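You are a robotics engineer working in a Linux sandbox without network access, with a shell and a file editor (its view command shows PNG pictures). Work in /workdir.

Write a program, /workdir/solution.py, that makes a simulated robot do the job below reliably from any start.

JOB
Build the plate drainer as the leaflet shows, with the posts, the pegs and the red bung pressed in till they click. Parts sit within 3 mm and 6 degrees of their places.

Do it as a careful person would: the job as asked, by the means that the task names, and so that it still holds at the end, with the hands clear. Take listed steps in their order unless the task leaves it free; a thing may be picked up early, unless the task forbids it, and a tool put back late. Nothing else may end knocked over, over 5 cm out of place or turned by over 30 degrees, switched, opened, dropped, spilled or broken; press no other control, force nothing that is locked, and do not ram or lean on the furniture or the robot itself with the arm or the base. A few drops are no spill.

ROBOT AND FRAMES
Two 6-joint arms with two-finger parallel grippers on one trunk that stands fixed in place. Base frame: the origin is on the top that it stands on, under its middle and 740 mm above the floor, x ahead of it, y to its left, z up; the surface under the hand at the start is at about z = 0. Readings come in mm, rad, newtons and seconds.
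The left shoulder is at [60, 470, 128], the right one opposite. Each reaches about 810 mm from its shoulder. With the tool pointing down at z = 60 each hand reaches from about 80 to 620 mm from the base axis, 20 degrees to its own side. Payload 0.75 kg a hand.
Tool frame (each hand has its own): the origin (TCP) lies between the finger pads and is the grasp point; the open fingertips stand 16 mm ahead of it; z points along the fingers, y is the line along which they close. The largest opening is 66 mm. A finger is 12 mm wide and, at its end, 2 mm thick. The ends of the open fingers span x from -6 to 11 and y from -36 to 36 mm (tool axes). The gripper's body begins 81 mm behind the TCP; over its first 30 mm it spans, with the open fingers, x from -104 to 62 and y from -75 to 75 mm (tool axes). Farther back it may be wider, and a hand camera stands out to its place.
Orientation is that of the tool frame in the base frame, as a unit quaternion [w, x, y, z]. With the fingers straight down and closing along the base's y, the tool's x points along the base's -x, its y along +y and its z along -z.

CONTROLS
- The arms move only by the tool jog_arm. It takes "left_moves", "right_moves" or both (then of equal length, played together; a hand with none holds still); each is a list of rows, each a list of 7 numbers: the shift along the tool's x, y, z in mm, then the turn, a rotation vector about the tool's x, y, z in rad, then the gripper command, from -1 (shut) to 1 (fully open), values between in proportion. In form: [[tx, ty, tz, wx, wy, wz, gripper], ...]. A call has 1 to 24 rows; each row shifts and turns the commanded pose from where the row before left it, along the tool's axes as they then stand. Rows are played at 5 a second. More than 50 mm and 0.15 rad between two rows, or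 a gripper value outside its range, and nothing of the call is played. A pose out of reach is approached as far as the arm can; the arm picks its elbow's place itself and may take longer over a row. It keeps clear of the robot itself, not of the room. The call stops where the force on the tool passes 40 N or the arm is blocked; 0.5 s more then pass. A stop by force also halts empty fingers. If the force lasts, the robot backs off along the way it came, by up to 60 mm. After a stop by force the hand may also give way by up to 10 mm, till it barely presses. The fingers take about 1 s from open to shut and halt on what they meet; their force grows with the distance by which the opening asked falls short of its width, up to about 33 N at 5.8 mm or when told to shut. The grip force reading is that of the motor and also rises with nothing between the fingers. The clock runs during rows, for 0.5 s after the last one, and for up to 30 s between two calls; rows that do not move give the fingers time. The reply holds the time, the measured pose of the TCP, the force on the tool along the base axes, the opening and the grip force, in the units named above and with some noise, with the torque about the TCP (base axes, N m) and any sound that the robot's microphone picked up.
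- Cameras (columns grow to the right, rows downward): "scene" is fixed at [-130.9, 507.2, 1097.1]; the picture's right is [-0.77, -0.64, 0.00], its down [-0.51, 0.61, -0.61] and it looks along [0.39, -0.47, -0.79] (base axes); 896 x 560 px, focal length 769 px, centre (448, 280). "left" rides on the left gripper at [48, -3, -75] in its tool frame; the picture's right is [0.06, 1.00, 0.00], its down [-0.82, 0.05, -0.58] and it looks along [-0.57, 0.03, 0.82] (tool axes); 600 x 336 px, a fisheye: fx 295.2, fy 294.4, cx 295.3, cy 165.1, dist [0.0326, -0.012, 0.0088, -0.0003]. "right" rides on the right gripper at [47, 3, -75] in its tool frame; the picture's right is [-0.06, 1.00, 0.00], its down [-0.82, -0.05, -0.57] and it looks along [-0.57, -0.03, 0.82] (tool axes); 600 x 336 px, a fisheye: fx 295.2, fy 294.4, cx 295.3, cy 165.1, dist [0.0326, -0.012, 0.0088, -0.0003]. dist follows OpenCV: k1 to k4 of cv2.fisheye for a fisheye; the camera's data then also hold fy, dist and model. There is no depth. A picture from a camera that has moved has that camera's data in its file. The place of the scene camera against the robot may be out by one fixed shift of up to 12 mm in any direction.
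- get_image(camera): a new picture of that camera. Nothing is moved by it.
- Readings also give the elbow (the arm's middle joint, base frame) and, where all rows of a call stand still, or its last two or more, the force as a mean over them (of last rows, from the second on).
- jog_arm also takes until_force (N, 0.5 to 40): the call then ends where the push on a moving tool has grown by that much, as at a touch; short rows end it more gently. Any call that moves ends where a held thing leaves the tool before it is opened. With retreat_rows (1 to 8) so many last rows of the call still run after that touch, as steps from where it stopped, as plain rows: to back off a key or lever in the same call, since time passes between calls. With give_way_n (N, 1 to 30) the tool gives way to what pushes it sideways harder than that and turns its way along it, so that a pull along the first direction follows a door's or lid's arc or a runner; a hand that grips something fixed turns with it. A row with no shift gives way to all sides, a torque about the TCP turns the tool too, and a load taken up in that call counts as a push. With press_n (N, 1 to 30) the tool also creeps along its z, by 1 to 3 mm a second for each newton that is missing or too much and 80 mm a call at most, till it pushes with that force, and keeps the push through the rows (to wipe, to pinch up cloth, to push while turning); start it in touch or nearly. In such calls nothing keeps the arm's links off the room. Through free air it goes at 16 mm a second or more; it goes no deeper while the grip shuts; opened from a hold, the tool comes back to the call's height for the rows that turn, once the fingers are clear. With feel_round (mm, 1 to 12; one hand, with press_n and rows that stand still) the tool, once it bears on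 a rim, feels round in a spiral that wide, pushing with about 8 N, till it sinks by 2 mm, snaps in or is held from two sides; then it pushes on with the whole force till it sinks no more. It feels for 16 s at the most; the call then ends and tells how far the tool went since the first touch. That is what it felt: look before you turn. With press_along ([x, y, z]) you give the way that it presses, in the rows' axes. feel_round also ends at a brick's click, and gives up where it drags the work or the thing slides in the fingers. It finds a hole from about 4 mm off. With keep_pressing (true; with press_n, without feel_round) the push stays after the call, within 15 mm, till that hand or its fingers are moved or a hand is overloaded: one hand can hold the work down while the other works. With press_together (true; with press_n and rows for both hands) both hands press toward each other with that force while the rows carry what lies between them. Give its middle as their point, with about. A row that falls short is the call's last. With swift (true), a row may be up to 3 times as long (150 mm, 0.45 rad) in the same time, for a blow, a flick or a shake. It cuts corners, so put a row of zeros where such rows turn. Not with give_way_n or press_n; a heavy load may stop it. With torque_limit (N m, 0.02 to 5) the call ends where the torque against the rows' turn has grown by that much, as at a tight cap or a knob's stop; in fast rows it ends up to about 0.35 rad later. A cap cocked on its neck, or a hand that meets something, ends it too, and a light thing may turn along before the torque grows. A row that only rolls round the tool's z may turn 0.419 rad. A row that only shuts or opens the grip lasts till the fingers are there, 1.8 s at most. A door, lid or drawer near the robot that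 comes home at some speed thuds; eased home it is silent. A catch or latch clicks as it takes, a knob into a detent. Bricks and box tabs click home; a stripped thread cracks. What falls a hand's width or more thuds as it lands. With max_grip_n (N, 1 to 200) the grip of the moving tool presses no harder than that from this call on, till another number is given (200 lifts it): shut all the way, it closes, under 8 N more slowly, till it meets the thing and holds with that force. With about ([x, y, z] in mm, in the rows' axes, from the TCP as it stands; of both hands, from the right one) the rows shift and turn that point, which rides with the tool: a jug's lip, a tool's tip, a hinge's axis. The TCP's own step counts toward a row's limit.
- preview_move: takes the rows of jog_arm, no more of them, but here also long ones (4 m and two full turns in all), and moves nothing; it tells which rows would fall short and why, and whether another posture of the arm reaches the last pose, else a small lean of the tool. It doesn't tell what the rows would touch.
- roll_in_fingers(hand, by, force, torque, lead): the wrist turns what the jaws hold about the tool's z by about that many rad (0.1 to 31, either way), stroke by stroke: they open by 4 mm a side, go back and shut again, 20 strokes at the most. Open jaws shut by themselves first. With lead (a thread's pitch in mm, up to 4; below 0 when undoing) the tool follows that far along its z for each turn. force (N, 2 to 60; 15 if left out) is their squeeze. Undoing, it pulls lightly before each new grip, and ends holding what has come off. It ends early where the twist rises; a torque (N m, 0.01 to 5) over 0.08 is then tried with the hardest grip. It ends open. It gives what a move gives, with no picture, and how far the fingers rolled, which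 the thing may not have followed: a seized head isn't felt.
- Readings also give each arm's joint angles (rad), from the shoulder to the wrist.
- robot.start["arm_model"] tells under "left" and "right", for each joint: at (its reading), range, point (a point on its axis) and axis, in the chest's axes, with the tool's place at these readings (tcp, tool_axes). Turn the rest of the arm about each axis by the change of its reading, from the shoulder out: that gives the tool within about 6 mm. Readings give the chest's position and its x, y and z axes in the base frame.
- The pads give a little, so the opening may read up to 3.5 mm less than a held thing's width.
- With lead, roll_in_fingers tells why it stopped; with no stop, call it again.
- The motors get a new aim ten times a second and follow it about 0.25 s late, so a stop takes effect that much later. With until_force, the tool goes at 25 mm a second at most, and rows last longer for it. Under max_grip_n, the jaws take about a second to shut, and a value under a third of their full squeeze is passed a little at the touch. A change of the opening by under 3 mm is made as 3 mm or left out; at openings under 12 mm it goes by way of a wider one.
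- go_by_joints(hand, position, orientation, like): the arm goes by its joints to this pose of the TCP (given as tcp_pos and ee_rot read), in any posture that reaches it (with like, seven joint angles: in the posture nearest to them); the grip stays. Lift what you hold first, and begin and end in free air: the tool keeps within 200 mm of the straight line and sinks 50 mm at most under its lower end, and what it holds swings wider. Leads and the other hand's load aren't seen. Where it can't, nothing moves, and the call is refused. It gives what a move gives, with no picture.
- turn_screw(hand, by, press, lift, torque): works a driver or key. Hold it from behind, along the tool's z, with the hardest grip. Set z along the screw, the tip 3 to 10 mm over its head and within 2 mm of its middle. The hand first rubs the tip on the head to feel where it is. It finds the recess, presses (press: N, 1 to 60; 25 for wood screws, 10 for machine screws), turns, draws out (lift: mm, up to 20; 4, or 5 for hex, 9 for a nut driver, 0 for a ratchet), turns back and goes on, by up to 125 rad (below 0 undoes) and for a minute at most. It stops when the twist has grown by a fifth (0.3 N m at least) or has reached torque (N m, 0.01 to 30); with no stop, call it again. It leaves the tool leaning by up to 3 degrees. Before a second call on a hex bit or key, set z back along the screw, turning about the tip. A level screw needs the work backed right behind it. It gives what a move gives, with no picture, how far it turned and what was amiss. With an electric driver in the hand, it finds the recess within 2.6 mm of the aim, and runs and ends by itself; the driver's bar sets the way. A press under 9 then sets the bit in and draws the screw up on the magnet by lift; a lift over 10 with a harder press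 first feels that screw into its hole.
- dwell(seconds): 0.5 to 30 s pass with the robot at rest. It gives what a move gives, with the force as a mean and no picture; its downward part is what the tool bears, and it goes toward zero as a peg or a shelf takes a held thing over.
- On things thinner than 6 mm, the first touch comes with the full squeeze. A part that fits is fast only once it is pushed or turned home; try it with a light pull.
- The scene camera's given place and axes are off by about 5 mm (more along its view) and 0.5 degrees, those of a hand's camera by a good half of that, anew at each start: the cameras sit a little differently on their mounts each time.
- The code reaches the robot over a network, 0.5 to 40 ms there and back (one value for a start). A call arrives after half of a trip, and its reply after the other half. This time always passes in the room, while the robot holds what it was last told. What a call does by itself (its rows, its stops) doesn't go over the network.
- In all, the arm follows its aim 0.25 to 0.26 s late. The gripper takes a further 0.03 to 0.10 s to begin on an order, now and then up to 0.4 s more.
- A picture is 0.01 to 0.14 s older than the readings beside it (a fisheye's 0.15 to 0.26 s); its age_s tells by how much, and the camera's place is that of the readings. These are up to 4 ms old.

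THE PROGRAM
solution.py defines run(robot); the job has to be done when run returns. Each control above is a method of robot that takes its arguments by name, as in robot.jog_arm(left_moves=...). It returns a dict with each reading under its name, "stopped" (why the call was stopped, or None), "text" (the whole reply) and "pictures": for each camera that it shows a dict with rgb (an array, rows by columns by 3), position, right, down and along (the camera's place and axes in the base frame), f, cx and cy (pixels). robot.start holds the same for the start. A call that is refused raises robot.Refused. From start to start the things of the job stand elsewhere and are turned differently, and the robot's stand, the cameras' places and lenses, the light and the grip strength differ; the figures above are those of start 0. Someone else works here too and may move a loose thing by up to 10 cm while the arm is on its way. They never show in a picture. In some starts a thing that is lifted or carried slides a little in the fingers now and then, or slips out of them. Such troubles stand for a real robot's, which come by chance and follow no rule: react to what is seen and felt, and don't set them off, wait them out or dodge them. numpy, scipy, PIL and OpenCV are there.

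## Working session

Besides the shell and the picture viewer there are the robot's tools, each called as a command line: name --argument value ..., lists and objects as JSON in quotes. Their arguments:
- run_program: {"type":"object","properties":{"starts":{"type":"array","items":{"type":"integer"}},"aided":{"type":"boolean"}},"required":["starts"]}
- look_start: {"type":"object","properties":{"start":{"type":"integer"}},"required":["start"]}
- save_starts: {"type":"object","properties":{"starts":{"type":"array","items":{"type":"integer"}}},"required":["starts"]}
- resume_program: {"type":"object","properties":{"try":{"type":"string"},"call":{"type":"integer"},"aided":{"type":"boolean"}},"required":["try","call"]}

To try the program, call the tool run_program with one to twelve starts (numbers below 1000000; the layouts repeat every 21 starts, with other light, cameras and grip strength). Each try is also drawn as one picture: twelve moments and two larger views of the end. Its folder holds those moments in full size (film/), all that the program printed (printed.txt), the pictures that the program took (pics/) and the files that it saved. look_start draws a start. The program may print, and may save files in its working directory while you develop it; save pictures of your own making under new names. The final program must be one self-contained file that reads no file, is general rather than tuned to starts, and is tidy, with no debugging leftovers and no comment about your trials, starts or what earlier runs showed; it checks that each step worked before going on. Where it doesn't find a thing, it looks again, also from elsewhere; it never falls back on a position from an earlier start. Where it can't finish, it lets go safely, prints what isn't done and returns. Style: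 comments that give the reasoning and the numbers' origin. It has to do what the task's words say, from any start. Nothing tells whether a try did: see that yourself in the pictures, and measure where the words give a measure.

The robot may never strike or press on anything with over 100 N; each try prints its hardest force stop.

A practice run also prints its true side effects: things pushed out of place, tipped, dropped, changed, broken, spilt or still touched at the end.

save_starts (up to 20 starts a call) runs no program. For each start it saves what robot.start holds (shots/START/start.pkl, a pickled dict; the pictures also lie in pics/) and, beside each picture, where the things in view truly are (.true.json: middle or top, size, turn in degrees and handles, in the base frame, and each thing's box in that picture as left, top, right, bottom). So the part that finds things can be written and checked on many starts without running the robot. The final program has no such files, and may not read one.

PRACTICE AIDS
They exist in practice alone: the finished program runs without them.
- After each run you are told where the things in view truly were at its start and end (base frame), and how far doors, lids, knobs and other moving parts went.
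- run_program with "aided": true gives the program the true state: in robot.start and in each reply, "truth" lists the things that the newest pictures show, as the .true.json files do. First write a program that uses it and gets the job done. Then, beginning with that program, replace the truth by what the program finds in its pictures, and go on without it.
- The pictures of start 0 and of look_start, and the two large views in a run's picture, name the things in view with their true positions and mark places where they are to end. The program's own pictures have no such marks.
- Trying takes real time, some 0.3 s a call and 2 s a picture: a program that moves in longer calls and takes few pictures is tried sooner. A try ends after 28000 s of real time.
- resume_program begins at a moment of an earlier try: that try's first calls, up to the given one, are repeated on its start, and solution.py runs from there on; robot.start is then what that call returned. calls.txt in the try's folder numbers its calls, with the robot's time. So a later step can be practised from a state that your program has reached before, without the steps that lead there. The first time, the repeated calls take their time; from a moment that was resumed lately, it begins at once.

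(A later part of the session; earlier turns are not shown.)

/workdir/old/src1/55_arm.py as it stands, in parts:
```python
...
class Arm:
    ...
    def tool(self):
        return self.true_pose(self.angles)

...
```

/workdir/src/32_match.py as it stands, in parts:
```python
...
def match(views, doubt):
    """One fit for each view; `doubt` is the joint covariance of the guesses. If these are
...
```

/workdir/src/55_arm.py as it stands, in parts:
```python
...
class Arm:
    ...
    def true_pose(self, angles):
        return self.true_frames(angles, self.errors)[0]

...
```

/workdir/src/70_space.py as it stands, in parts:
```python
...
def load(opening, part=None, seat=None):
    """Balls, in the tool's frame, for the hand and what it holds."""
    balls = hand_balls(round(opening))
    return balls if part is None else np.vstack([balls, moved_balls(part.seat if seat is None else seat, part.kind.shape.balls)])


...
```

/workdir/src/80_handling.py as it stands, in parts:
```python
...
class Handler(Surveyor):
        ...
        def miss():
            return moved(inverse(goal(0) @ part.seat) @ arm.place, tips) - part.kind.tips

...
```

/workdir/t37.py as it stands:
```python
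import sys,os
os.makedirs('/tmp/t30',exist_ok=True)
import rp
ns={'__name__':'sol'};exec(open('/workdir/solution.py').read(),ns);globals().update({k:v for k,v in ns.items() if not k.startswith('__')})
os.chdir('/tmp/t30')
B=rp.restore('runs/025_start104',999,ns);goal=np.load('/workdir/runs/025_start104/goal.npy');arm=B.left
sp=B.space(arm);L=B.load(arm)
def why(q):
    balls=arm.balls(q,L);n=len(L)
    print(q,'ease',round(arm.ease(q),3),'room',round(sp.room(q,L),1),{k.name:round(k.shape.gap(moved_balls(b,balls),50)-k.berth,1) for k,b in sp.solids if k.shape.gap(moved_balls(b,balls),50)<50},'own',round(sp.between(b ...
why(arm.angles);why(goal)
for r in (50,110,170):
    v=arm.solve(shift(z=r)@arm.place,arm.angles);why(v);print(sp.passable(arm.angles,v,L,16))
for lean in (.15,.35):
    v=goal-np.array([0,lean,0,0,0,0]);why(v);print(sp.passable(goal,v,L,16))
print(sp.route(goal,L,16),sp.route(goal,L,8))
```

```bash
cd /workdir; cat >> t37.py <<'EOF'
g=arm.true_pose(goal);sh,el,wr=arm.chain.points[[1,2,4]];up,fo=np.linalg.norm(el-sh),np.linalg.norm(wr-el)
print('far',np.linalg.norm(g[:3,3]-g[:3,2]*np.linalg.norm(arm.chain.tool[:3,3]-wr)-sh),'limit',up+fo-2)
EOF
python3 t37.py | tail -1
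python3 - <<'EOF'
import pickle,numpy as np
np.set_printoptions(precision=2,suppress=True,linewidth=200)
rec=pickle.load(open('/workdir/runs/025_start106/log.pkl','rb'))
for i in range(666,686):
    n,k,o=rec[i]
    print(i,n,len(k.get('right_moves',[])),o['right_tcp_pos'],o['right_contact_force'],o['right_finger_gap'],np.array(o['right_joint angles']),o['stopped'])
EOF
ls runs/025_start106/im | awk -F_ '$1>=666 && $1<=690'; cat src/40_parts.py | sed -n 150,282p
```

```text
far 603.294927852241 limit 603.8782848799246
666 jog_arm 2 [489.6, -230.2, 169.6] [-10.8, -6.5, -3.9] 19.8 [ 0.51  0.52  0.    1.01 -0.01  1.65  2.17] None
667 jog_arm 13 [217.0, -567.3, 70.4] [2.6, -0.8, 1.4] 19.8 [-0.39 -0.72  0.    2.77 -0.22  0.75 -0.09] None
0668_right.png
0679_right.png
0688_right.png


def trunk_shape():
    """The camera's mast and the feet of both arms, in the base frame."""
    s = Shape()
    s.solid_bar(0 * Z, 75 * Z, 58)
    s.solid_bar(0 * Z, 900 * Z, 32)
    for side in (1, -1):
        foot = np.array([60, side * 470, 0])
        s.solid_bar(foot, foot + 20 * Z, 112)
        s.solid_bar(foot, foot + 85 * Z, 75)
    return s


class Grasp:
    """A way to hold a part: `point` lies between the pads, `depth` mm from their ends."""

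    def __init__(self, point, depth, width, yaw=0.0, pitch=0.0, roll=0.0, cost=0.0, spare=12.0, frame=IDENTITY):
        self.tool = frame @ pose(point, pointing(yaw, pitch, roll)) @ shift(-PAD_X, 0, depth - TIP_Z)
        self.width, self.cost = width, cost + (abs(pitch) + abs(roll)) / 30
        # Room for an error of some millimetres, but the fingers stay slim between neighbours.
        self.opening = min(width + spare, OPEN)


# Paints: the lowest and highest tints (see Photo.tints) against the table's wood, with a margin
# for shade and glare.
GREY = (0.2, -0.15, -1.2), (0.7, 0.1, 0.8)
BLACK = (0.16, -0.15, -3.0), (0.7, 0.1, -0.25)
WHITE = (0.15, -0.15, 0.1), (0.7, 0.1, 3.0)
BLUE = (0.62, -0.25, -3.0), (3.0, 0.1, 3.0)
TEAL = (0.5, 0.12, -3.0), (3.0, 0.55, 3.0)
GREEN = (-0.1, 0.28, -3.0), (0.65, 3.0, 3.0)
YELLOW = (-3.0, 0.15, -3.0), (-0.3, 3.0, 3.0)
RED = (-3.0, -3.0, -3.0), (0.2, -0.22, 3.0)


class Kind:
    """A sort of thing.

    turns: how many ways round it looks the same. tips: the points that must meet its seat.
    grasps: holds good enough to fit it. offers: more holds, good only for bringing it nearer.
    rests: (axis, degrees) for each way that it may lie on the table, as a turn from upright.
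    pinches: (point, direction, width) where fingers can shut on it however it has fallen.
    presses: where the shut fingers bear on it, if it has to click. berth: extra room to give it.
    play: how far along its x and y it may miss its seat and still go in.
    slender: it skids or swings in the fingers if it is pushed against its seat's rim.
    """

    def __init__(self, name, shape, paint=None, turns=1, tips=((0, 0, 0),), grasps=(), offers=(), pinches=(),
                 presses=(), rests=(), berth=0.0, play=(1.4, 1.4), slender=False):
        self.name, self.shape, self.paint, self.tips = name, shape, paint, np.array(tips, float)
        self.berth, self.play, self.slender = berth, play, slender
        self.turns = [spin(Z, 2 * np.pi * i / turns) for i in range(turns)]
        self.grasps, self.offers, self.pinches, self.presses = list(grasps), list(offers), list(pinches), list(presses)
        self.rests = [shape.resting(spin(axis, degrees * DEG)) for axis, degrees in rests]
        # A thing stands by itself if its foot is at least a third as wide as it is high.
        size = np.ptp(shape.bounds, axis=0)
        self.stands = 3 * size[:2].min() > size[2]
        # The turns by right angles about its middle that change its box by less than 30 mm.
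        self.overturns = [shift(*shape.middle) @ pose(axes=axes) @ shift(*-shape.middle)
                          for axes in Rotation.create_group("O").as_matrix() if (abs(axes @ size) < size + 30).all()]
        # Points that show the paint: a little inside the edges, and low enough to have table behind.
        points = shape.samples[shape.samples[:, 2] < 130, :3]
        self.painted = 0.95 * points + 0.05 * shape.middle


def tip_down(height, pitch, width):
    """A hold on an upright axis with the fingertips' lowest corner at a given height."""
    return Grasp((height + 4.75 * np.sin(pitch * DEG)) * Z, 0, width, pitch=pitch, spare=10)


def rail_kind(name, half, cue, paint):
    grasps = [Grasp((x * half, 0, 5), 3.2 - abs(pitch) / 16, 12.3, pitch=pitch, cost=abs(x) * 4)
              for x in (0, -0.25, 0.25, -0.5, 0.5) for pitch in (0, 12, 24, 36, -15, -30)]
    # Leaning sideways, the fingers pinch it across its corners: for a rail by a wall or far off.
    offers = [Grasp((x * half, 0, 5.2), 1.5 - abs(pitch) / 12, 13.5, 0, pitch, roll, abs(x) * 2, 6)
              for x in (0, -0.6, 0.6) for pitch in (0, 20, -20, 38) for roll in (14, -14, 26, -26)]
    pinches = [((x * half, 0, 4.85), way, width) for x in (0, 0.35, 0.7) for way, width in ((Y, 12.3), (Z, 9.7))]
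    return Kind(name, rail_shape(half, cue), paint, 2, [(half, 0, 0), (-half, 0, 0)], grasps, offers, pinches,
                rests=[(X, 0), (X, 90)])


BASE = Kind("base", base_shape(), GREY)
STAND = Kind("stand", stand_shape())
BLOCK = Kind("block", block_shape())
LEAFLET = Kind("leaflet", leaflet_shape(), WHITE, berth=6)
ROOM = Kind("room", room_shape(), WHITE, berth=6)
TRUNK = Kind("trunk", trunk_shape(), BLACK, berth=6)
BUNG = Kind("bung", bung_shape(), RED, 24, grasps=[tip_down(13.5, pitch, 13) for pitch in (0, 12, 24)],
            offers=[tip_down(13.5, pitch, 13) for pitch in (36, 48)],
            pinches=[(19 * Z, Y, 13), (8.4 * Z, Y, 22)],
            presses=[tip_down(10.5, pitch, 13) for pitch in (0, 12, 24)], rests=[(X, angle) for angle in (0, 59, 108, 180)])
PEG = Kind("peg", peg_shape(), TEAL, 24,
           grasps=[Grasp(z * Z, 12, 12, pitch=pitch) for z, pitch in ((80, 0), (76, 12), (66, 22), (90, 42))]
           + [Grasp(117 * Z, 7, 16.8, pitch=pitch, cost=1.5) for pitch in (0, 15, 30)],
           pinches=[(z * Z, Y, 12) for z in (30, 60, 95)],
           presses=[tip_down(126, pitch, 0) for pitch in (0, 10)], rests=[(X, 88.6)])
POST = Kind("post", post_shape(), None, 24,
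            grasps=[Grasp(z * Z, 12, 16, pitch=pitch) for z, pitch in ((70, 0), (70, 12), (70, 24), (70, 36), (52, 44))],
            pinches=[(z * Z, Y, 16) for z in (28, 52, 78)],
            presses=[tip_down(88.5, pitch, 7.8) for pitch in (0, 12, 24, 36)], rests=[(X, 90)])
# A round wire may be taken from the side as well, which lengthens the arm's reach and shows a leg.
HOOP = Kind("hoop", hoop_shape(), WHITE, 2, [(0, LEG, 0), (0, -LEG, 0)],
            [Grasp((0, y, HOOP_TOP), 9, 5, 90, pitch, side * roll) for y, pitch in ((-18, -4), (-10, -12))
             for roll in (15, 27, 38, 48, 56) for side in (1, -1)],
            [Grasp((0, side * LEG, 58), 10, 5, 90, -side * pitch) for pitch in (55, 70, 85) for side in (1, -1)],
            [(point, rotation(wire * angle * DEG) @ X, 5) for angle in range(0, 180, 30)
             for point, wire in (((0, 15, HOOP_TOP), Y), ((0, LEG, 60), Z), ((0, LEG, 22), Z))],
            rests=[(Y, 90)], slender=True)
# With the hand leaning by some 20 degrees, its camera sights along the divider's edge into the groove.
DIVIDER = Kind("divider", divider_shape(), YELLOW, 2, [(0, 25, 0), (0, -25, 0)],
               [Grasp((0, -6, 90), 4, 3.8, 90, pitch, cost=abs(pitch - 20) / 12) for pitch in (-12, 0, 10, 20, 30)],
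               [Grasp((0, side * 14, 48), 6, 3.8, 90, -side * pitch) for pitch in (55, 70, 85) for side in (1, -1)]
               + [Grasp(48 * Z, 10, 50.6, 0, pitch) for pitch in (60, 75)],
               [(z * Z, Y, 50.6) for z in (15, 48)] + [((0, y, z), X, 3.8) for y, z in ((0, 8), (18, 15), (18, 65), (0, 90))],
               rests=[(Y, 90)], play=(0.6, 1.0), slender=True)
CADDY = Kind("caddy", caddy_shape(), GREEN, 2, [(29, 36, 0), (-29, -36, 0), (29, -36, 0), (-29, 36, 0)],
             [Grasp((0, -12, 72), 8, 58, 90, pitch) for pitch in (0, -12, 15, -25, 30)]
             + [Grasp((side * 27.5, -16, 77), 8, 2.6, 90, pitch, cost=0.8) for side in (1, -1) for pitch in (0, -12, 15, 30)]
             + [Grasp((-8, side * 34.5, 77), 8, 2.6, 0, pitch, cost=0.9) for side in (1, -1) for pitch in (0, -12, 15, 30)],
             pinches=[((0, y, z), X, 58) for y in (0, 22) for z in (14, 42, 70)]
             + [((x, 34.5, 83.5), Y, 2.6) for x in (-13, 13)] + [((27.5, y, 83.5), X, 2.6) for y in (-20, 20)],
             rests=[(X, 0), (X, 90), (Y, 90), (X, 180)])
LONG_RAIL = rail_kind("long rail", 134, BLUISH, BLUE)
SHORT_RAIL = rail_kind("short rail", 84, DARK, BLACK)

KIT = {BUNG: 1, HOOP: 6, PEG: 2, CADDY: 1, DIVIDER: 1, POST: 4, LONG_RAIL: 2, SHORT_RAIL: 2}
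# How the parts come, nearest to the base first.
PACKED = {STAND: [(HOOP, shift(75 - 30 * i, 0, 4)) for i in range(6)] + [(DIVIDER, shift(-105, 0, 32))],
          BLOCK: [(PEG, shift(x, 20, 5)) for x in (0, 45)]
                 + [(POST, shift(x, y, 5)) for x, y in ((-45, 20), (-45, -20), (0, -20), (45, -20))]}

Traceback (most recent call last):
  File "<stdin>", line 6, in <module>
KeyError: 'right_tcp_pos'
```

```bash
cd /workdir; python3 - <<'EOF'
import pickle,numpy as np
np.set_printoptions(precision=2,suppress=True,linewidth=200)
rec=pickle.load(open('/workdir/runs/025_start106/log.pkl','rb'))
for i in range(666,690):
    n,k,o=rec[i]
    if n=='jog_arm':print(i,n,len(k.get('right_moves',[])),o['right_tcp_pos'],o['right_contact_force'],o['right_finger_gap'],np.array(o['right_joint angles']),o['stopped'],np.array(k['right_moves'][0]))
EOF
python3 -c "
import cv2,numpy as np
cv2.imwrite('v/a.png',np.hstack([cv2.imread('runs/025_start106/im/%04d_right.png'%i) for i in (668,679,688)]))"
```

```text
666 jog_arm 2 [489.6, -230.2, 169.6] [-10.8, -6.5, -3.9] 19.8 [ 0.51  0.52  0.    1.01 -0.01  1.65  2.17] None [ 0.    0.    0.    0.    0.    0.   -0.41]
667 jog_arm 13 [217.0, -567.3, 70.4] [2.6, -0.8, 1.4] 19.8 [-0.39 -0.72  0.    2.77 -0.22  0.75 -0.09] None [-44.08   5.31  -5.48  -0.04  -0.    -0.11  -0.41]
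669 jog_arm 3 [230.7, -579.2, 34.4] [0.5, 0.4, 4.9] 19.8 [-0.43 -0.51  0.    2.81 -0.3   0.49 -0.04] None [ 0.15  0.18 21.74 -0.    0.01 -0.   -0.41]
670 jog_arm 2 [233.6, -582.1, 27.4] [0.7, 1.2, 4.1] 19.8 [-0.44 -0.46  0.    2.81 -0.32  0.44 -0.02] None [-0.24 -0.45  8.47 -0.    0.    0.   -0.41]
671 jog_arm 2 [234.6, -584.3, 21.6] [-0.7, -0.8, 3.4] 19.8 [-0.46 -0.42  0.    2.82 -0.34  0.4  -0.01] None [ 0.04 -0.23  5.83 -0.    0.    0.   -0.41]
672 jog_arm 2 [234.5, -584.4, 19.1] [-6.8, 4.9, 14.5] 20.1 [-0.46 -0.41  0.    2.82 -0.35  0.39  0.  ] None [-0.86  0.38  2.87 -0.   -0.   -0.01 -0.41]
673 jog_arm 2 [234.6, -584.4, 18.8] [-11.3, 11.9, 26.0] 20.1 [-0.46 -0.41  0.    2.82 -0.35  0.38 -0.01] None [-1.13 -0.41  0.82  0.   -0.01  0.   -0.41]
674 jog_arm 2 [234.6, -584.4, 19.0] [-2.8, 3.2, 9.7] 20.1 [-0.46 -0.41  0.    2.82 -0.35  0.39  0.  ] stopped in row 2 (right hand): the force on the tool passed its limit at 47 N (the readings are from after the stop); the commanded pose is now the measured one [-4.82 -1.93 -0.44  0.   -0.01  0.01 -0.41]
675 jog_arm 2 [234.2, -586.0, 19.6] [-4.9, 2.2, 8.4] 23.9 [-0.46 -0.41  0.    2.82 -0.36  0.38 -0.01] None [ 0.    0.    0.    0.    0.    0.   -0.26]
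676 jog_arm 5 [215.0, -569.9, 72.7] [0.6, -1.7, -4.3] 24.3 [-0.41 -0.73  0.    2.77 -0.22  0.76 -0.12] None [ -1.63  -2.21 -16.09   0.    -0.01  -0.    -0.26]
677 jog_arm 2 [215.5, -570.2, 73.4] [-2.9, 2.8, -3.0] 19.4 [-0.41 -0.73  0.    2.76 -0.22  0.76 -0.13] None [ 0.    0.    0.    0.    0.    0.   -0.41]
678 jog_arm 2 [217.9, -570.1, 73.4] [-4.0, -0.6, 0.8] 19.4 [-0.38 -0.72  0.    2.76 -0.25  0.76 -0.07] None [-2.27  0.86  1.42  0.   -0.    0.01 -0.41]
680 jog_arm 4 [230.3, -580.3, 36.0] [0.9, 0.9, 4.9] 19.4 [-0.44 -0.51  0.    2.8  -0.29  0.5  -0.05] None [ 4.5   1.03 16.4  -0.    0.01 -0.   -0.41]
681 jog_arm 2 [232.4, -582.5, 27.2] [-0.2, 0.2, 4.8] 19.4 [-0.45 -0.46  0.    2.82 -0.32  0.43 -0.03] None [-0.13  0.02  9.14 -0.   -0.    0.   -0.41]
682 jog_arm 2 [234.3, -584.6, 21.0] [-4.8, 2.8, 2.9] 19.4 [-0.46 -0.42  0.    2.82 -0.34  0.4  -0.  ] None [-5.3  -1.93  4.66  0.   -0.01  0.   -0.41]
683 jog_arm 2 [235.7, -585.5, 19.1] [0.6, 1.3, 2.7] 19.4 [-0.46 -0.41  0.    2.82 -0.35  0.38  0.  ] None [ 4.67  1.77  3.75 -0.    0.01 -0.   -0.41]
684 jog_arm 2 [235.5, -585.2, 19.0] [0.6, 2.2, 2.7] 12.9 [-0.46 -0.41  0.    2.82 -0.34  0.38 -0.01] None [ 0.  0.  0.  0.  0.  0. -1.]
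685 jog_arm 4 [235.3, -585.0, 48.5] [1.2, -0.8, -6.8] 12.2 [-0.46 -0.53  0.    2.76 -0.24  0.56 -0.12] None [ -8.63  -3.78 -12.15   0.    -0.02   0.    -1.  ]
686 jog_arm 24 [143.4, -29.0, 88.8] [0.2, 1.0, 3.0] 12.2 [ 1.42  0.65  0.    1.11 -0.08  1.76  2.48] None [-35.97   8.08 -15.06  -0.03   0.03   0.06  -1.  ]
687 jog_arm 2 [142.8, -34.4, 49.3] [0.4, 0.9, 2.9] 12.2 [ 1.42  0.74  0.    1.11 -0.08  1.76  2.48] None [ 9.41  4.1  38.16  0.05 -0.07 -0.01 -1.  ]
689 jog_arm 2 [142.7, -33.6, 34.7] [0.2, 2.1, 2.6] 12.2 [ 1.41  0.76  0.    1.13 -0.07  1.72  2.48] None [ 6.7   3.71 13.2   0.01  0.02 -0.   -1.  ]
```

View /workdir/v/a.png

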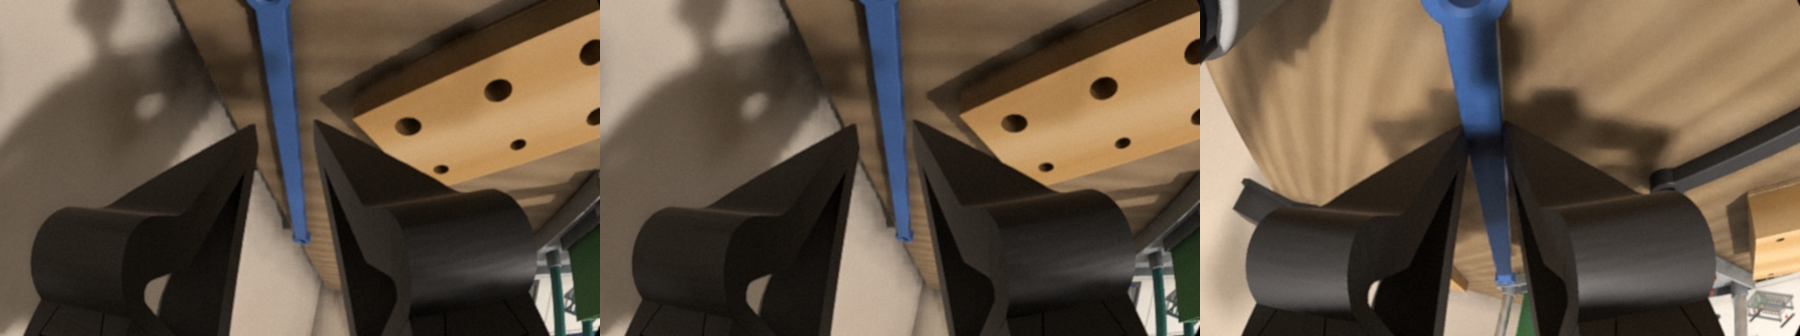

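```bash
cd /workdir; cat > t38.py <<'EOF'
import pickle,numpy as np,glob,re,sys,collections
np.set_printoptions(precision=1,suppress=True,linewidth=200)
out=collections.defaultdict(list)
for run in sorted(glob.glob('runs/02[0-35]_*')):
    try:rec=pickle.load(open(run+'/log.pkl','rb'))
    except Exception:continue
    for line in open(run+'/trace.txt'):
        m=re.match(r'> reach_for (\w+) (.*?) grasp\[(.*?)\].*#(\d+)',line)
        if not m:continue
        side,kind,g,i=m[1],m[2],m[3],int(m[4])+1
        F=[]
        while i<len(rec):
            n,k,o=rec[i];i+=1
            if n=='get_image':F=[]
            elif side+'_moves' in k:
                if k[side+'_moves'][0][6]==-1 and F:break
                F.append(o.get(side+'_mean force',o[side+'_contact_force'])[2])
        if len(F)>1:out[kind].append((max(F[1:]),run[5:],i,g,np.array(F[1:])))
for k,v in out.items():
    v.sort(key=lambda t:-t[0]);print(k,len(v),np.percentile([t[0] for t in v],[50,90,99]))
    for t in v[:5]:
        if t[0]>8:print('   ',*t[1:])
EOF
python3 t38.py
```

```text
bung 38 [3.8 4.5 4.9]
hoop 151 [2.4 4.1 4.6]
peg 58 [4.5 4.8 5.2]
caddy 43 [4.  4.6 6.4]
divider 69 [ 3.4  8.3 12.9]
    021_start12 529  [ 4.6  5.   4.3 14.  18.7]
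    021_start12 801  [ 4.1  3.2 10.1]
    021_start12 489  [4.5 3.1 9.4]
    021_start12 1209  [4.  4.4 9.4]
    021_start12 646  [4.6 4.2 8.8 8.6 8.1]
post 96 [4.3 4.9 5.4]
long rail 67 [4.1 4.8 7.1]
short rail 86 [3.4 4.4 7.2]
    025_start102 731 2 [1.5 0.  8.4 0.8 0.5]
```

```bash
cd /workdir; grep -n -B12 -A14 'did not come' runs/025_start101/trace.txt | cut -c1-190; echo ------; grep -n -B25 -A14 'out of the left' runs/025_start103/trace.txt | cut -c1-190 | head -70
```

```text
116-< confirm True
117-> confirm short rail #59 t=108.2 cpu=37
118-   [60] l short rail n=153 s=0.78 [ 0.7 -0.2  2.4] [ 0.1 -0.6 -0.2] 
119-< confirm True
120-> install bung #61 t=109.8 cpu=37
121-> pick right bung grasp[1]  #61 t=109.8 cpu=37
122-> reach_for right bung grasp[1]  #62 t=112.7 cpu=37
123-   [64] r bung n=54 s=0.71 [-0.  -2.2  0.6] [-0.5 -0.  -0.8] 
124-< reach_for [ 2.95  2.97  3.69 -0.    0.01 -0.01]
125-> confirm bung #74 t=127.9 cpu=38
126-   [76] l bung n=52 s=0.77 [-1.6  1.9 -0.3] [ 0.2 -0.1 -0.1] 
127-< confirm True
128:!  pick the bung did not come between the fingers
129-> recover #77 t=134.8 cpu=38
130-> pick right bung grasp[1]  #77 t=134.8 cpu=38
131-> reach_for right bung grasp[1]  #78 t=138.6 cpu=38
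132-   [80] r bung n=53 s=0.71 [ 1.  -0.5 -0.7] [-0.5  0.2  2.4] 
133-< reach_for [-0.17  0.69  1.23 -0.   -0.   -0.  ]
134-> fit bung bung  #89 t=152.1 cpu=39
135-> watch bung  #90 t=155.6 cpu=39
136-< watch [ 1.45  0.73  1.33 -1.16  1.35  2.05]
137-   [93] l base n=636 s=0.59 [ 1.2 -4.5 -1.6] [-0.5 -0.2 -0.2] 
138-   [94] r base n=216 s=0.68 [-0.3 -0.3 -0.2] [ 0.  -0.1  0.1] 
139-   [93] l bung n=48 s=0.69 [-0.5 -0.7 -0. ] [-0.4 -0.9 -0.1] 
140-   [94] r bung n=26 s=0.61 [ 0.1 -0.1 -0.9] [ 0.  -0.6  0.1] 
141-> lower bung  bung 4 #95 t=169.1 cpu=42
142-    95 [-1.3 -0.  11.4] F [-7.2 -9.6 -1.1] gap 11.7 lag [ 3  1  5 -6 -5  6] 
------
913-> watch short rail  #789 t=1029.7 cpu=103
914-< watch [ 0.4   0.21  1.66  0.97  1.19 -1.77]
915-   [793] l base n=369 s=0.52 [ 0.1 -0.9  0.3] [ 0.1 -0.1  0.2] 
916-   [792] r short rail n=100 s=0.73 [0.5 0.3 7.5] [ 0.  -4.5 -0.1] 
917-   [793] l short rail n=143 s=0.50 [ 0.3 -0.1  7.9] [ 0.  -4.6 -0.2] 
918-> lower short rail  short rail -1.5 #794 t=1036.0 cpu=105
919-    794 [ 2.9  0.2 13.5  2.9  0.4 11.9] F [ 2.8 -7.5  2.7] gap 11.9 lag [  2   5 -16   7  12  -2] 
920-    795 [-0.1  1.2  9.1 -0.1  0.7  8.8] F [-6.2 17.6 -3.9] gap 11.9 lag [ 1 -2  1  5 -6  3] 
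921-    796 [ 0.2 -0.7  1.3  0.2 -0.1  1.3] F [  3.7 -10.2   3.3] gap 11.9 lag [-2 -1 -9  3  8  0] 
922-    797 [-0.1  0.6 10.3 -0.1 -0.3 10.2] F [-6.8 18.  -4.5] gap 11.9 lag [ -2  -4  19   2 -14   1] 
923-    798 [ 0.6  0.1 -3.8  0.6  0.8 -3.5] F [  4.5 -11.    3.7] gap 11.9 lag [ -1  -7 -11   2   8   2] 
924-    799 [ 0.4 -0.2  4.8  0.4  0.2  4.4] F [ 1.8 -5.3 -2.2] gap 11.9 lag [  3 -15 -18   2  14  -4] 
925-    800 [ 0.1 -0.2  0.9  0.1 -0.   0.6] F [  7.8 -21.8   2.2] gap 11.9 lag [  2 -28   5   3  -2   2] 
926-    801 [-0.  -0.3 -0.4 -0.  -0.  -0.6] F [  7.7 -21.7   1.9] gap 11.9 lag [  1 -29   7   2  -3   3] 
927-    802 [-0.  -0.5 -0.4 -0.  -0.  -0.7] F [  6.8 -20.5   3.3] gap 11.9 lag [  1 -22   1   2   1   3] 
928-    803 [ 0.8  0.5 -9.9  0.8 -0.3 -9.4] F [-2.6  9.  -1.2] gap 11.9 lag [  3  -8  24   0 -13   4] 
929-    804 [  0.9  -0.1 -11.5   0.9  -0.6 -11.5] F [  4.4 -13.7   9.8] gap 11.9 lag [ 3 -1 12 -2 -4  2] 
930-< lower [ 0.9  -0.34  0.5 ]
931-> press left 12 -0.20491445011127296 #805 t=1047.7 cpu=105
932-    805 [ 0.3  0.   0.4  0.1 -0.5 -0.1] F [  4.3 -14.1   3.8] gap 11.9 lag [  0 -13  -9  -9  -1  -1] 
933-> shows_in short rail short rail 4  #806 t=1048.8 cpu=105
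934-   [807] l base n=320 s=0.51 [ 0.1 -0.2  0.3] [-0.1 -0.  -0.1] 
935-   [806] r short rail n=136 s=0.71 [ 0.1  0.2 -0.1] [-0.1  0.2 -0.2] 
936-   [807] l short rail n=124 s=0.49 [-0.1 -0.1  0.2] [-0.1  0.1 -0.2] 
937-< shows_in True
938:!  fit a way is out of the left arm's reach
939-> recover #809 t=1051.4 cpu=106
940-> pick right short rail grasp[0]  #810 t=1052.4 cpu=107
941-> reach_for right short rail grasp[0]  #811 t=1057.0 cpu=107
942-   [813] r base n=471 s=0.70 [0.2 0.2 0.4] [ 0.  -0.1 -0.3] 
943-   [813] r short rail n=92 s=0.62 [ 0.2 -0.9  0.5] [ 0.2 -0.3  0.4] 
944-< reach_for [ 0.1   0.2  -0.84  0.    0.   -0.  ]
945-> fit short rail short rail  #820 t=1069.7 cpu=108
946-> watch short rail  #821 t=1070.7 cpu=108
947-< watch [ 0.62  0.36  1.17  0.67  1.31 -1.21]
948-   [824] l base n=553 s=0.50 [-0.8  0.7 -0.6] [-0. -0. -0.] 
949-   [825] r base n=315 s=0.63 [-0.7  0.4 -0. ] [ 0.  -0.1  0.1] 
950-   [824] l short rail n=184 s=0.50 [ 0.7 -0.4 -0.9] [-0.4 -0.   0.1] 
951-   [825] r short rail n=90 s=0.65 [ 0.9 -0.4 -0.6] [-0.3 -0.2  0.1] 
952-> lower short rail  short rail -1.5 #826 t=1076.7 cpu=109
```

```bash
cd /workdir; python3 - <<'EOF'
import pickle,numpy as np
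np.set_printoptions(precision=2,suppress=True,linewidth=200)
rec=pickle.load(open('/workdir/runs/025_start101/log.pkl','rb'))
for i in list(range(62,74))+list(range(79,89)):
    n,k,o=rec[i]
    if n=='jog_arm' and 'right_moves' in k:print(i,len(k.get('right_moves',[])),o['right_tcp_pos'],o['right_contact_force'],o['right_finger_gap'],np.array(o['right_joint angles']),o['stopped'],np.array(k['right_moves'][0]))
EOF
cat > t39.py <<'EOF'
import pickle,numpy as np,glob,re,sys,collections
np.set_printoptions(precision=2,suppress=True,linewidth=200)
out=collections.defaultdict(list);miss=[]
for run in sorted(glob.glob(sys.argv[1])):
    try:rec=pickle.load(open(run+'/log.pkl','rb'))
    except Exception:continue
    side=None;cur=None
    for line in open(run+'/trace.txt'):
        m=re.match(r'> reach_for (\w+) (.*?) grasp\[(.*?)\].*#(\d+)',line)
        if m:side=m[1];rf=(run[5:],m[2],int(m[4]),side)
        m=re.match(r'< reach_for \[(.*)\]',line)
        if m:
            i=rf[2]+1
            while rec[i][0]!='get_image':i+=1
            while rec[i][0]=='get_image' or side+'_moves' not in rec[i][1]:i+=1
            miss.append((np.linalg.norm(list(map(float,m[1].split()))[:3]),rf,np.array(rec[i][2][side+'_joint angles'])))
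        m=re.match(r'> fit (\w+( rail)?) .*#(\d+)',line)
        if m:cur=[None,run[5:],side,0];out[m[1]].append(cur)
        m=re.match(r'> lower .*#(\d+)',line)
        if m:
            cur[3]+=1;i=int(m[1])+1
            o=rec[i][2]
            if cur[0] is None and side+'_joint angles' in o:cur[0]=o[side+'_joint angles'][3]
for k,v in out.items():
    v=sorted((t for t in v if t[0] is not None),key=lambda t:t[0]);print(k,len(v),'mean lowerings',round(np.mean([t[3] for t in v]),2),[(round(t[0],2),t[1][4:],t[2][0],t[3]) for t in v[:7] if t[0]<0.9])
miss.sort(key=lambda t:-t[0])
for t in miss[:12]:print(round(t[0],1),*t[1:])
EOF
python3 t39.py 'runs/02[0235]_*'
```

```text
62 2 [286.1, -366.4, 269.0] [-0.9, -1.6, -3.1] 22.6 [ 0.4  -0.36  0.    1.8   0.03  1.7  -0.07] None [ 0.   0.   0.   0.   0.   0.  -0.3]
63 16 [164.6, 96.7, 84.3] [-2.5, -13.5, -0.9] 22.6 [ 1.39  0.71  0.    0.98 -0.01  1.26  0.08] None [-25.03  15.69   2.53   0.    -0.01  -0.05  -0.3 ]
65 3 [171.4, 109.5, 48.0] [-2.9, -14.0, -0.3] 22.6 [1.38 0.79 0.   0.96 0.   1.19 0.08] None [ 1.15 -1.61 23.15 -0.01  0.01  0.01 -0.3 ]
66 2 [170.6, 111.1, 41.4] [0.5, 0.0, 2.3] 22.6 [1.38 0.8  0.   0.97 0.01 1.17 0.08] None [ 4.88  2.75 11.29 -0.    0.01 -0.   -0.3 ]
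67 2 [170.7, 111.7, 35.2] [1.2, 3.2, 3.9] 22.6 [1.38 0.81 0.   0.97 0.01 1.16 0.08] None [ 0.48 -0.33  5.87  0.   -0.   -0.   -0.3 ]
68 2 [170.6, 111.5, 31.0] [0.2, -1.7, 3.1] 22.6 [1.38 0.81 0.   0.97 0.01 1.15 0.08] None [ 0.21  0.27  2.94  0.   -0.   -0.   -0.3 ]
69 2 [171.1, 113.1, 32.4] [-3.6, -16.3, -1.0] 22.6 [1.38 0.81 0.   0.97 0.   1.15 0.09] None [-4.24  0.7  -3.51  0.   -0.01 -0.   -0.3 ]
70 2 [166.8, 111.4, 27.5] [0.4, -1.7, -0.1] 22.6 [1.39 0.81 0.   0.98 0.01 1.15 0.08] None [ 5.08  0.4   2.89 -0.    0.02 -0.   -0.3 ]
71 2 [166.6, 110.6, 27.4] [-1.0, -3.3, 2.0] 18.3 [1.39 0.81 0.   0.98 0.01 1.15 0.08] None [ 0.  0.  0.  0.  0.  0. -1.]
72 2 [166.7, 110.6, 27.3] [-0.4, -2.5, 0.7] 23.4 [1.39 0.81 0.   0.98 0.01 1.15 0.08] None [ 0.   0.   0.   0.   0.   0.  -0.3]
73 7 [163.8, 98.2, 89.3] [-0.3, 0.9, -5.5] 23.4 [1.39 0.7  0.   0.98 0.   1.26 0.08] None [ -2.35   1.6  -15.48  -0.    -0.01  -0.    -0.3 ]
79 16 [165.5, 97.7, 87.6] [-2.9, -14.3, -1.2] 23.4 [1.38 0.7  0.   0.99 0.01 1.25 0.06] None [-25.18  15.09   2.36   0.    -0.01  -0.06  -0.3 ]
81 3 [169.0, 106.4, 50.7] [0.2, -1.4, 3.0] 23.4 [1.38 0.77 0.   0.99 0.01 1.18 0.06] None [ 2.63 -2.05 23.83 -0.    0.01 -0.01 -0.3 ]
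82 2 [171.1, 109.0, 42.1] [-0.7, 2.6, 4.6] 23.4 [1.38 0.78 0.   1.   0.02 1.14 0.04] None [-1.01 -0.09  9.68 -0.   -0.01 -0.01 -0.3 ]
83 2 [171.3, 110.0, 35.8] [-2.5, -12.1, 1.1] 23.4 [1.38 0.79 0.   1.   0.02 1.13 0.04] None [-3.27  3.06  3.08 -0.   -0.01  0.   -0.3 ]
84 2 [171.4, 111.2, 33.1] [-2.5, -9.4, 1.9] 23.4 [1.38 0.8  0.   1.   0.02 1.13 0.04] None [-0.06  0.75  3.03 -0.   -0.   -0.   -0.3 ]
85 2 [170.0, 111.5, 31.3] [-0.5, -2.2, 1.6] 23.4 [1.38 0.8  0.   1.   0.02 1.13 0.04] None [ 1.34  0.64  0.6   0.    0.01 -0.   -0.3 ]
86 2 [169.6, 111.6, 31.2] [-0.8, -3.6, 0.5] 23.4 [1.38 0.8  0.   1.   0.02 1.13 0.04] None [-0.55  0.07 -1.64 -0.    0.   -0.   -0.3 ]
87 2 [169.4, 111.2, 31.2] [-2.4, -15.2, -0.4] 10.9 [1.38 0.8  0.   1.   0.02 1.13 0.04] None [ 0.  0.  0.  0.  0.  0. -1.]
88 6 [168.8, 110.8, 60.8] [-0.2, 1.8, -5.2] 10.9 [1.38 0.77 0.   0.95 0.02 1.21 0.03] None [ -4.16   0.46 -13.53  -0.    -0.01  -0.    -1.  ]
peg 46 mean lowerings 1.17 []
caddy 23 mean lowerings 1.57 []
bung 19 mean lowerings 1.05 [(0.55, 'start103', 'l', 1), (0.6, 'start106', 'l', 1), (0.69, 'start92', 'l', 1), (0.69, 'start94', 'l', 2), (0.72, 'start109', 'r', 1), (0.73, 'start99', 'l', 1), (0.85, 'start97', 'l', 1)]
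hoop 114 mean lowerings 1.04 [(0.8, 'start94', 'r', 1), (0.86, 'start92', 'r', 1), (0.89, 'start106', 'r', 1)]
divider 18 mean lowerings 2.44 []
post 72 mean lowerings 1.0 [(0.53, 'start97', 'r', 1), (0.54, 'start111', 'r', 1), (0.6, 'start110', 'r', 1), (0.63, 'start107', 'r', 1), (0.65, 'start103', 'r', 1), (0.67, 'start105', 'r', 1), (0.69, 'start101', 'r', 1)]
long rail 36 mean lowerings 1.0 [(0.75, 'start109', 'r', 1), (0.86, 'start94', 'r', 1), (0.89, 'start98', 'r', 1)]
short rail 37 mean lowerings 1.0 [(0.53, 'start103', 'l', 1), (0.57, 'start99', 'l', 1), (0.58, 'start111', 'l', 1), (0.59, 'start92', 'l', 1), (0.62, 'start100', 'l', 1), (0.63, 'start95', 'l', 1), (0.63, 'start107', 'l', 1)]
5.6 ('025_start101', 'bung', 62, 'right') [1.38 0.79 0.   0.96 0.   1.19 0.08]
3.5 ('023_start95', 'hoop', 158, 'right') [ 1.16  0.66  0.    0.97  0.1   1.28 -2.16]
3.3 ('023_start95', 'hoop', 229, 'right') [1.17 0.72 0.   0.91 0.36 1.21 0.91]
3.0 ('025_start111', 'hoop', 159, 'right') [0.81 0.87 0.   0.8  0.83 1.32 0.21]
3.0 ('023_start96', 'hoop', 129, 'right') [ 1.07  0.73  0.    0.84  0.01  1.28 -2.08]
3.0 ('023_start95', 'hoop', 308, 'right') [1.2  0.84 0.   0.78 0.5  1.07 0.86]
2.6 ('023_start96', 'hoop', 168, 'right') [ 1.16  0.76  0.    0.81 -0.15  1.22 -1.94]
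2.6 ('025_start106', 'hoop', 171, 'right') [1.   0.78 0.   0.74 0.1  1.42 1.39]
2.5 ('025_start102', 'short rail', 755, 'left') [ 0.64  0.91  0.    0.78  0.1   1.33 -0.55]
2.3 ('025_start107', 'hoop', 252, 'right') [1.   0.78 0.   0.96 0.72 0.82 0.5 ]
2.1 ('023_start94', 'hoop', 214, 'right') [ 1.2   0.72  0.    0.86 -0.08  1.24 -1.9 ]
2.1 ('025_start106', 'divider', 428, 'right') [ 1.24  0.12  0.    1.49 -0.06  0.91 -1.39]
```

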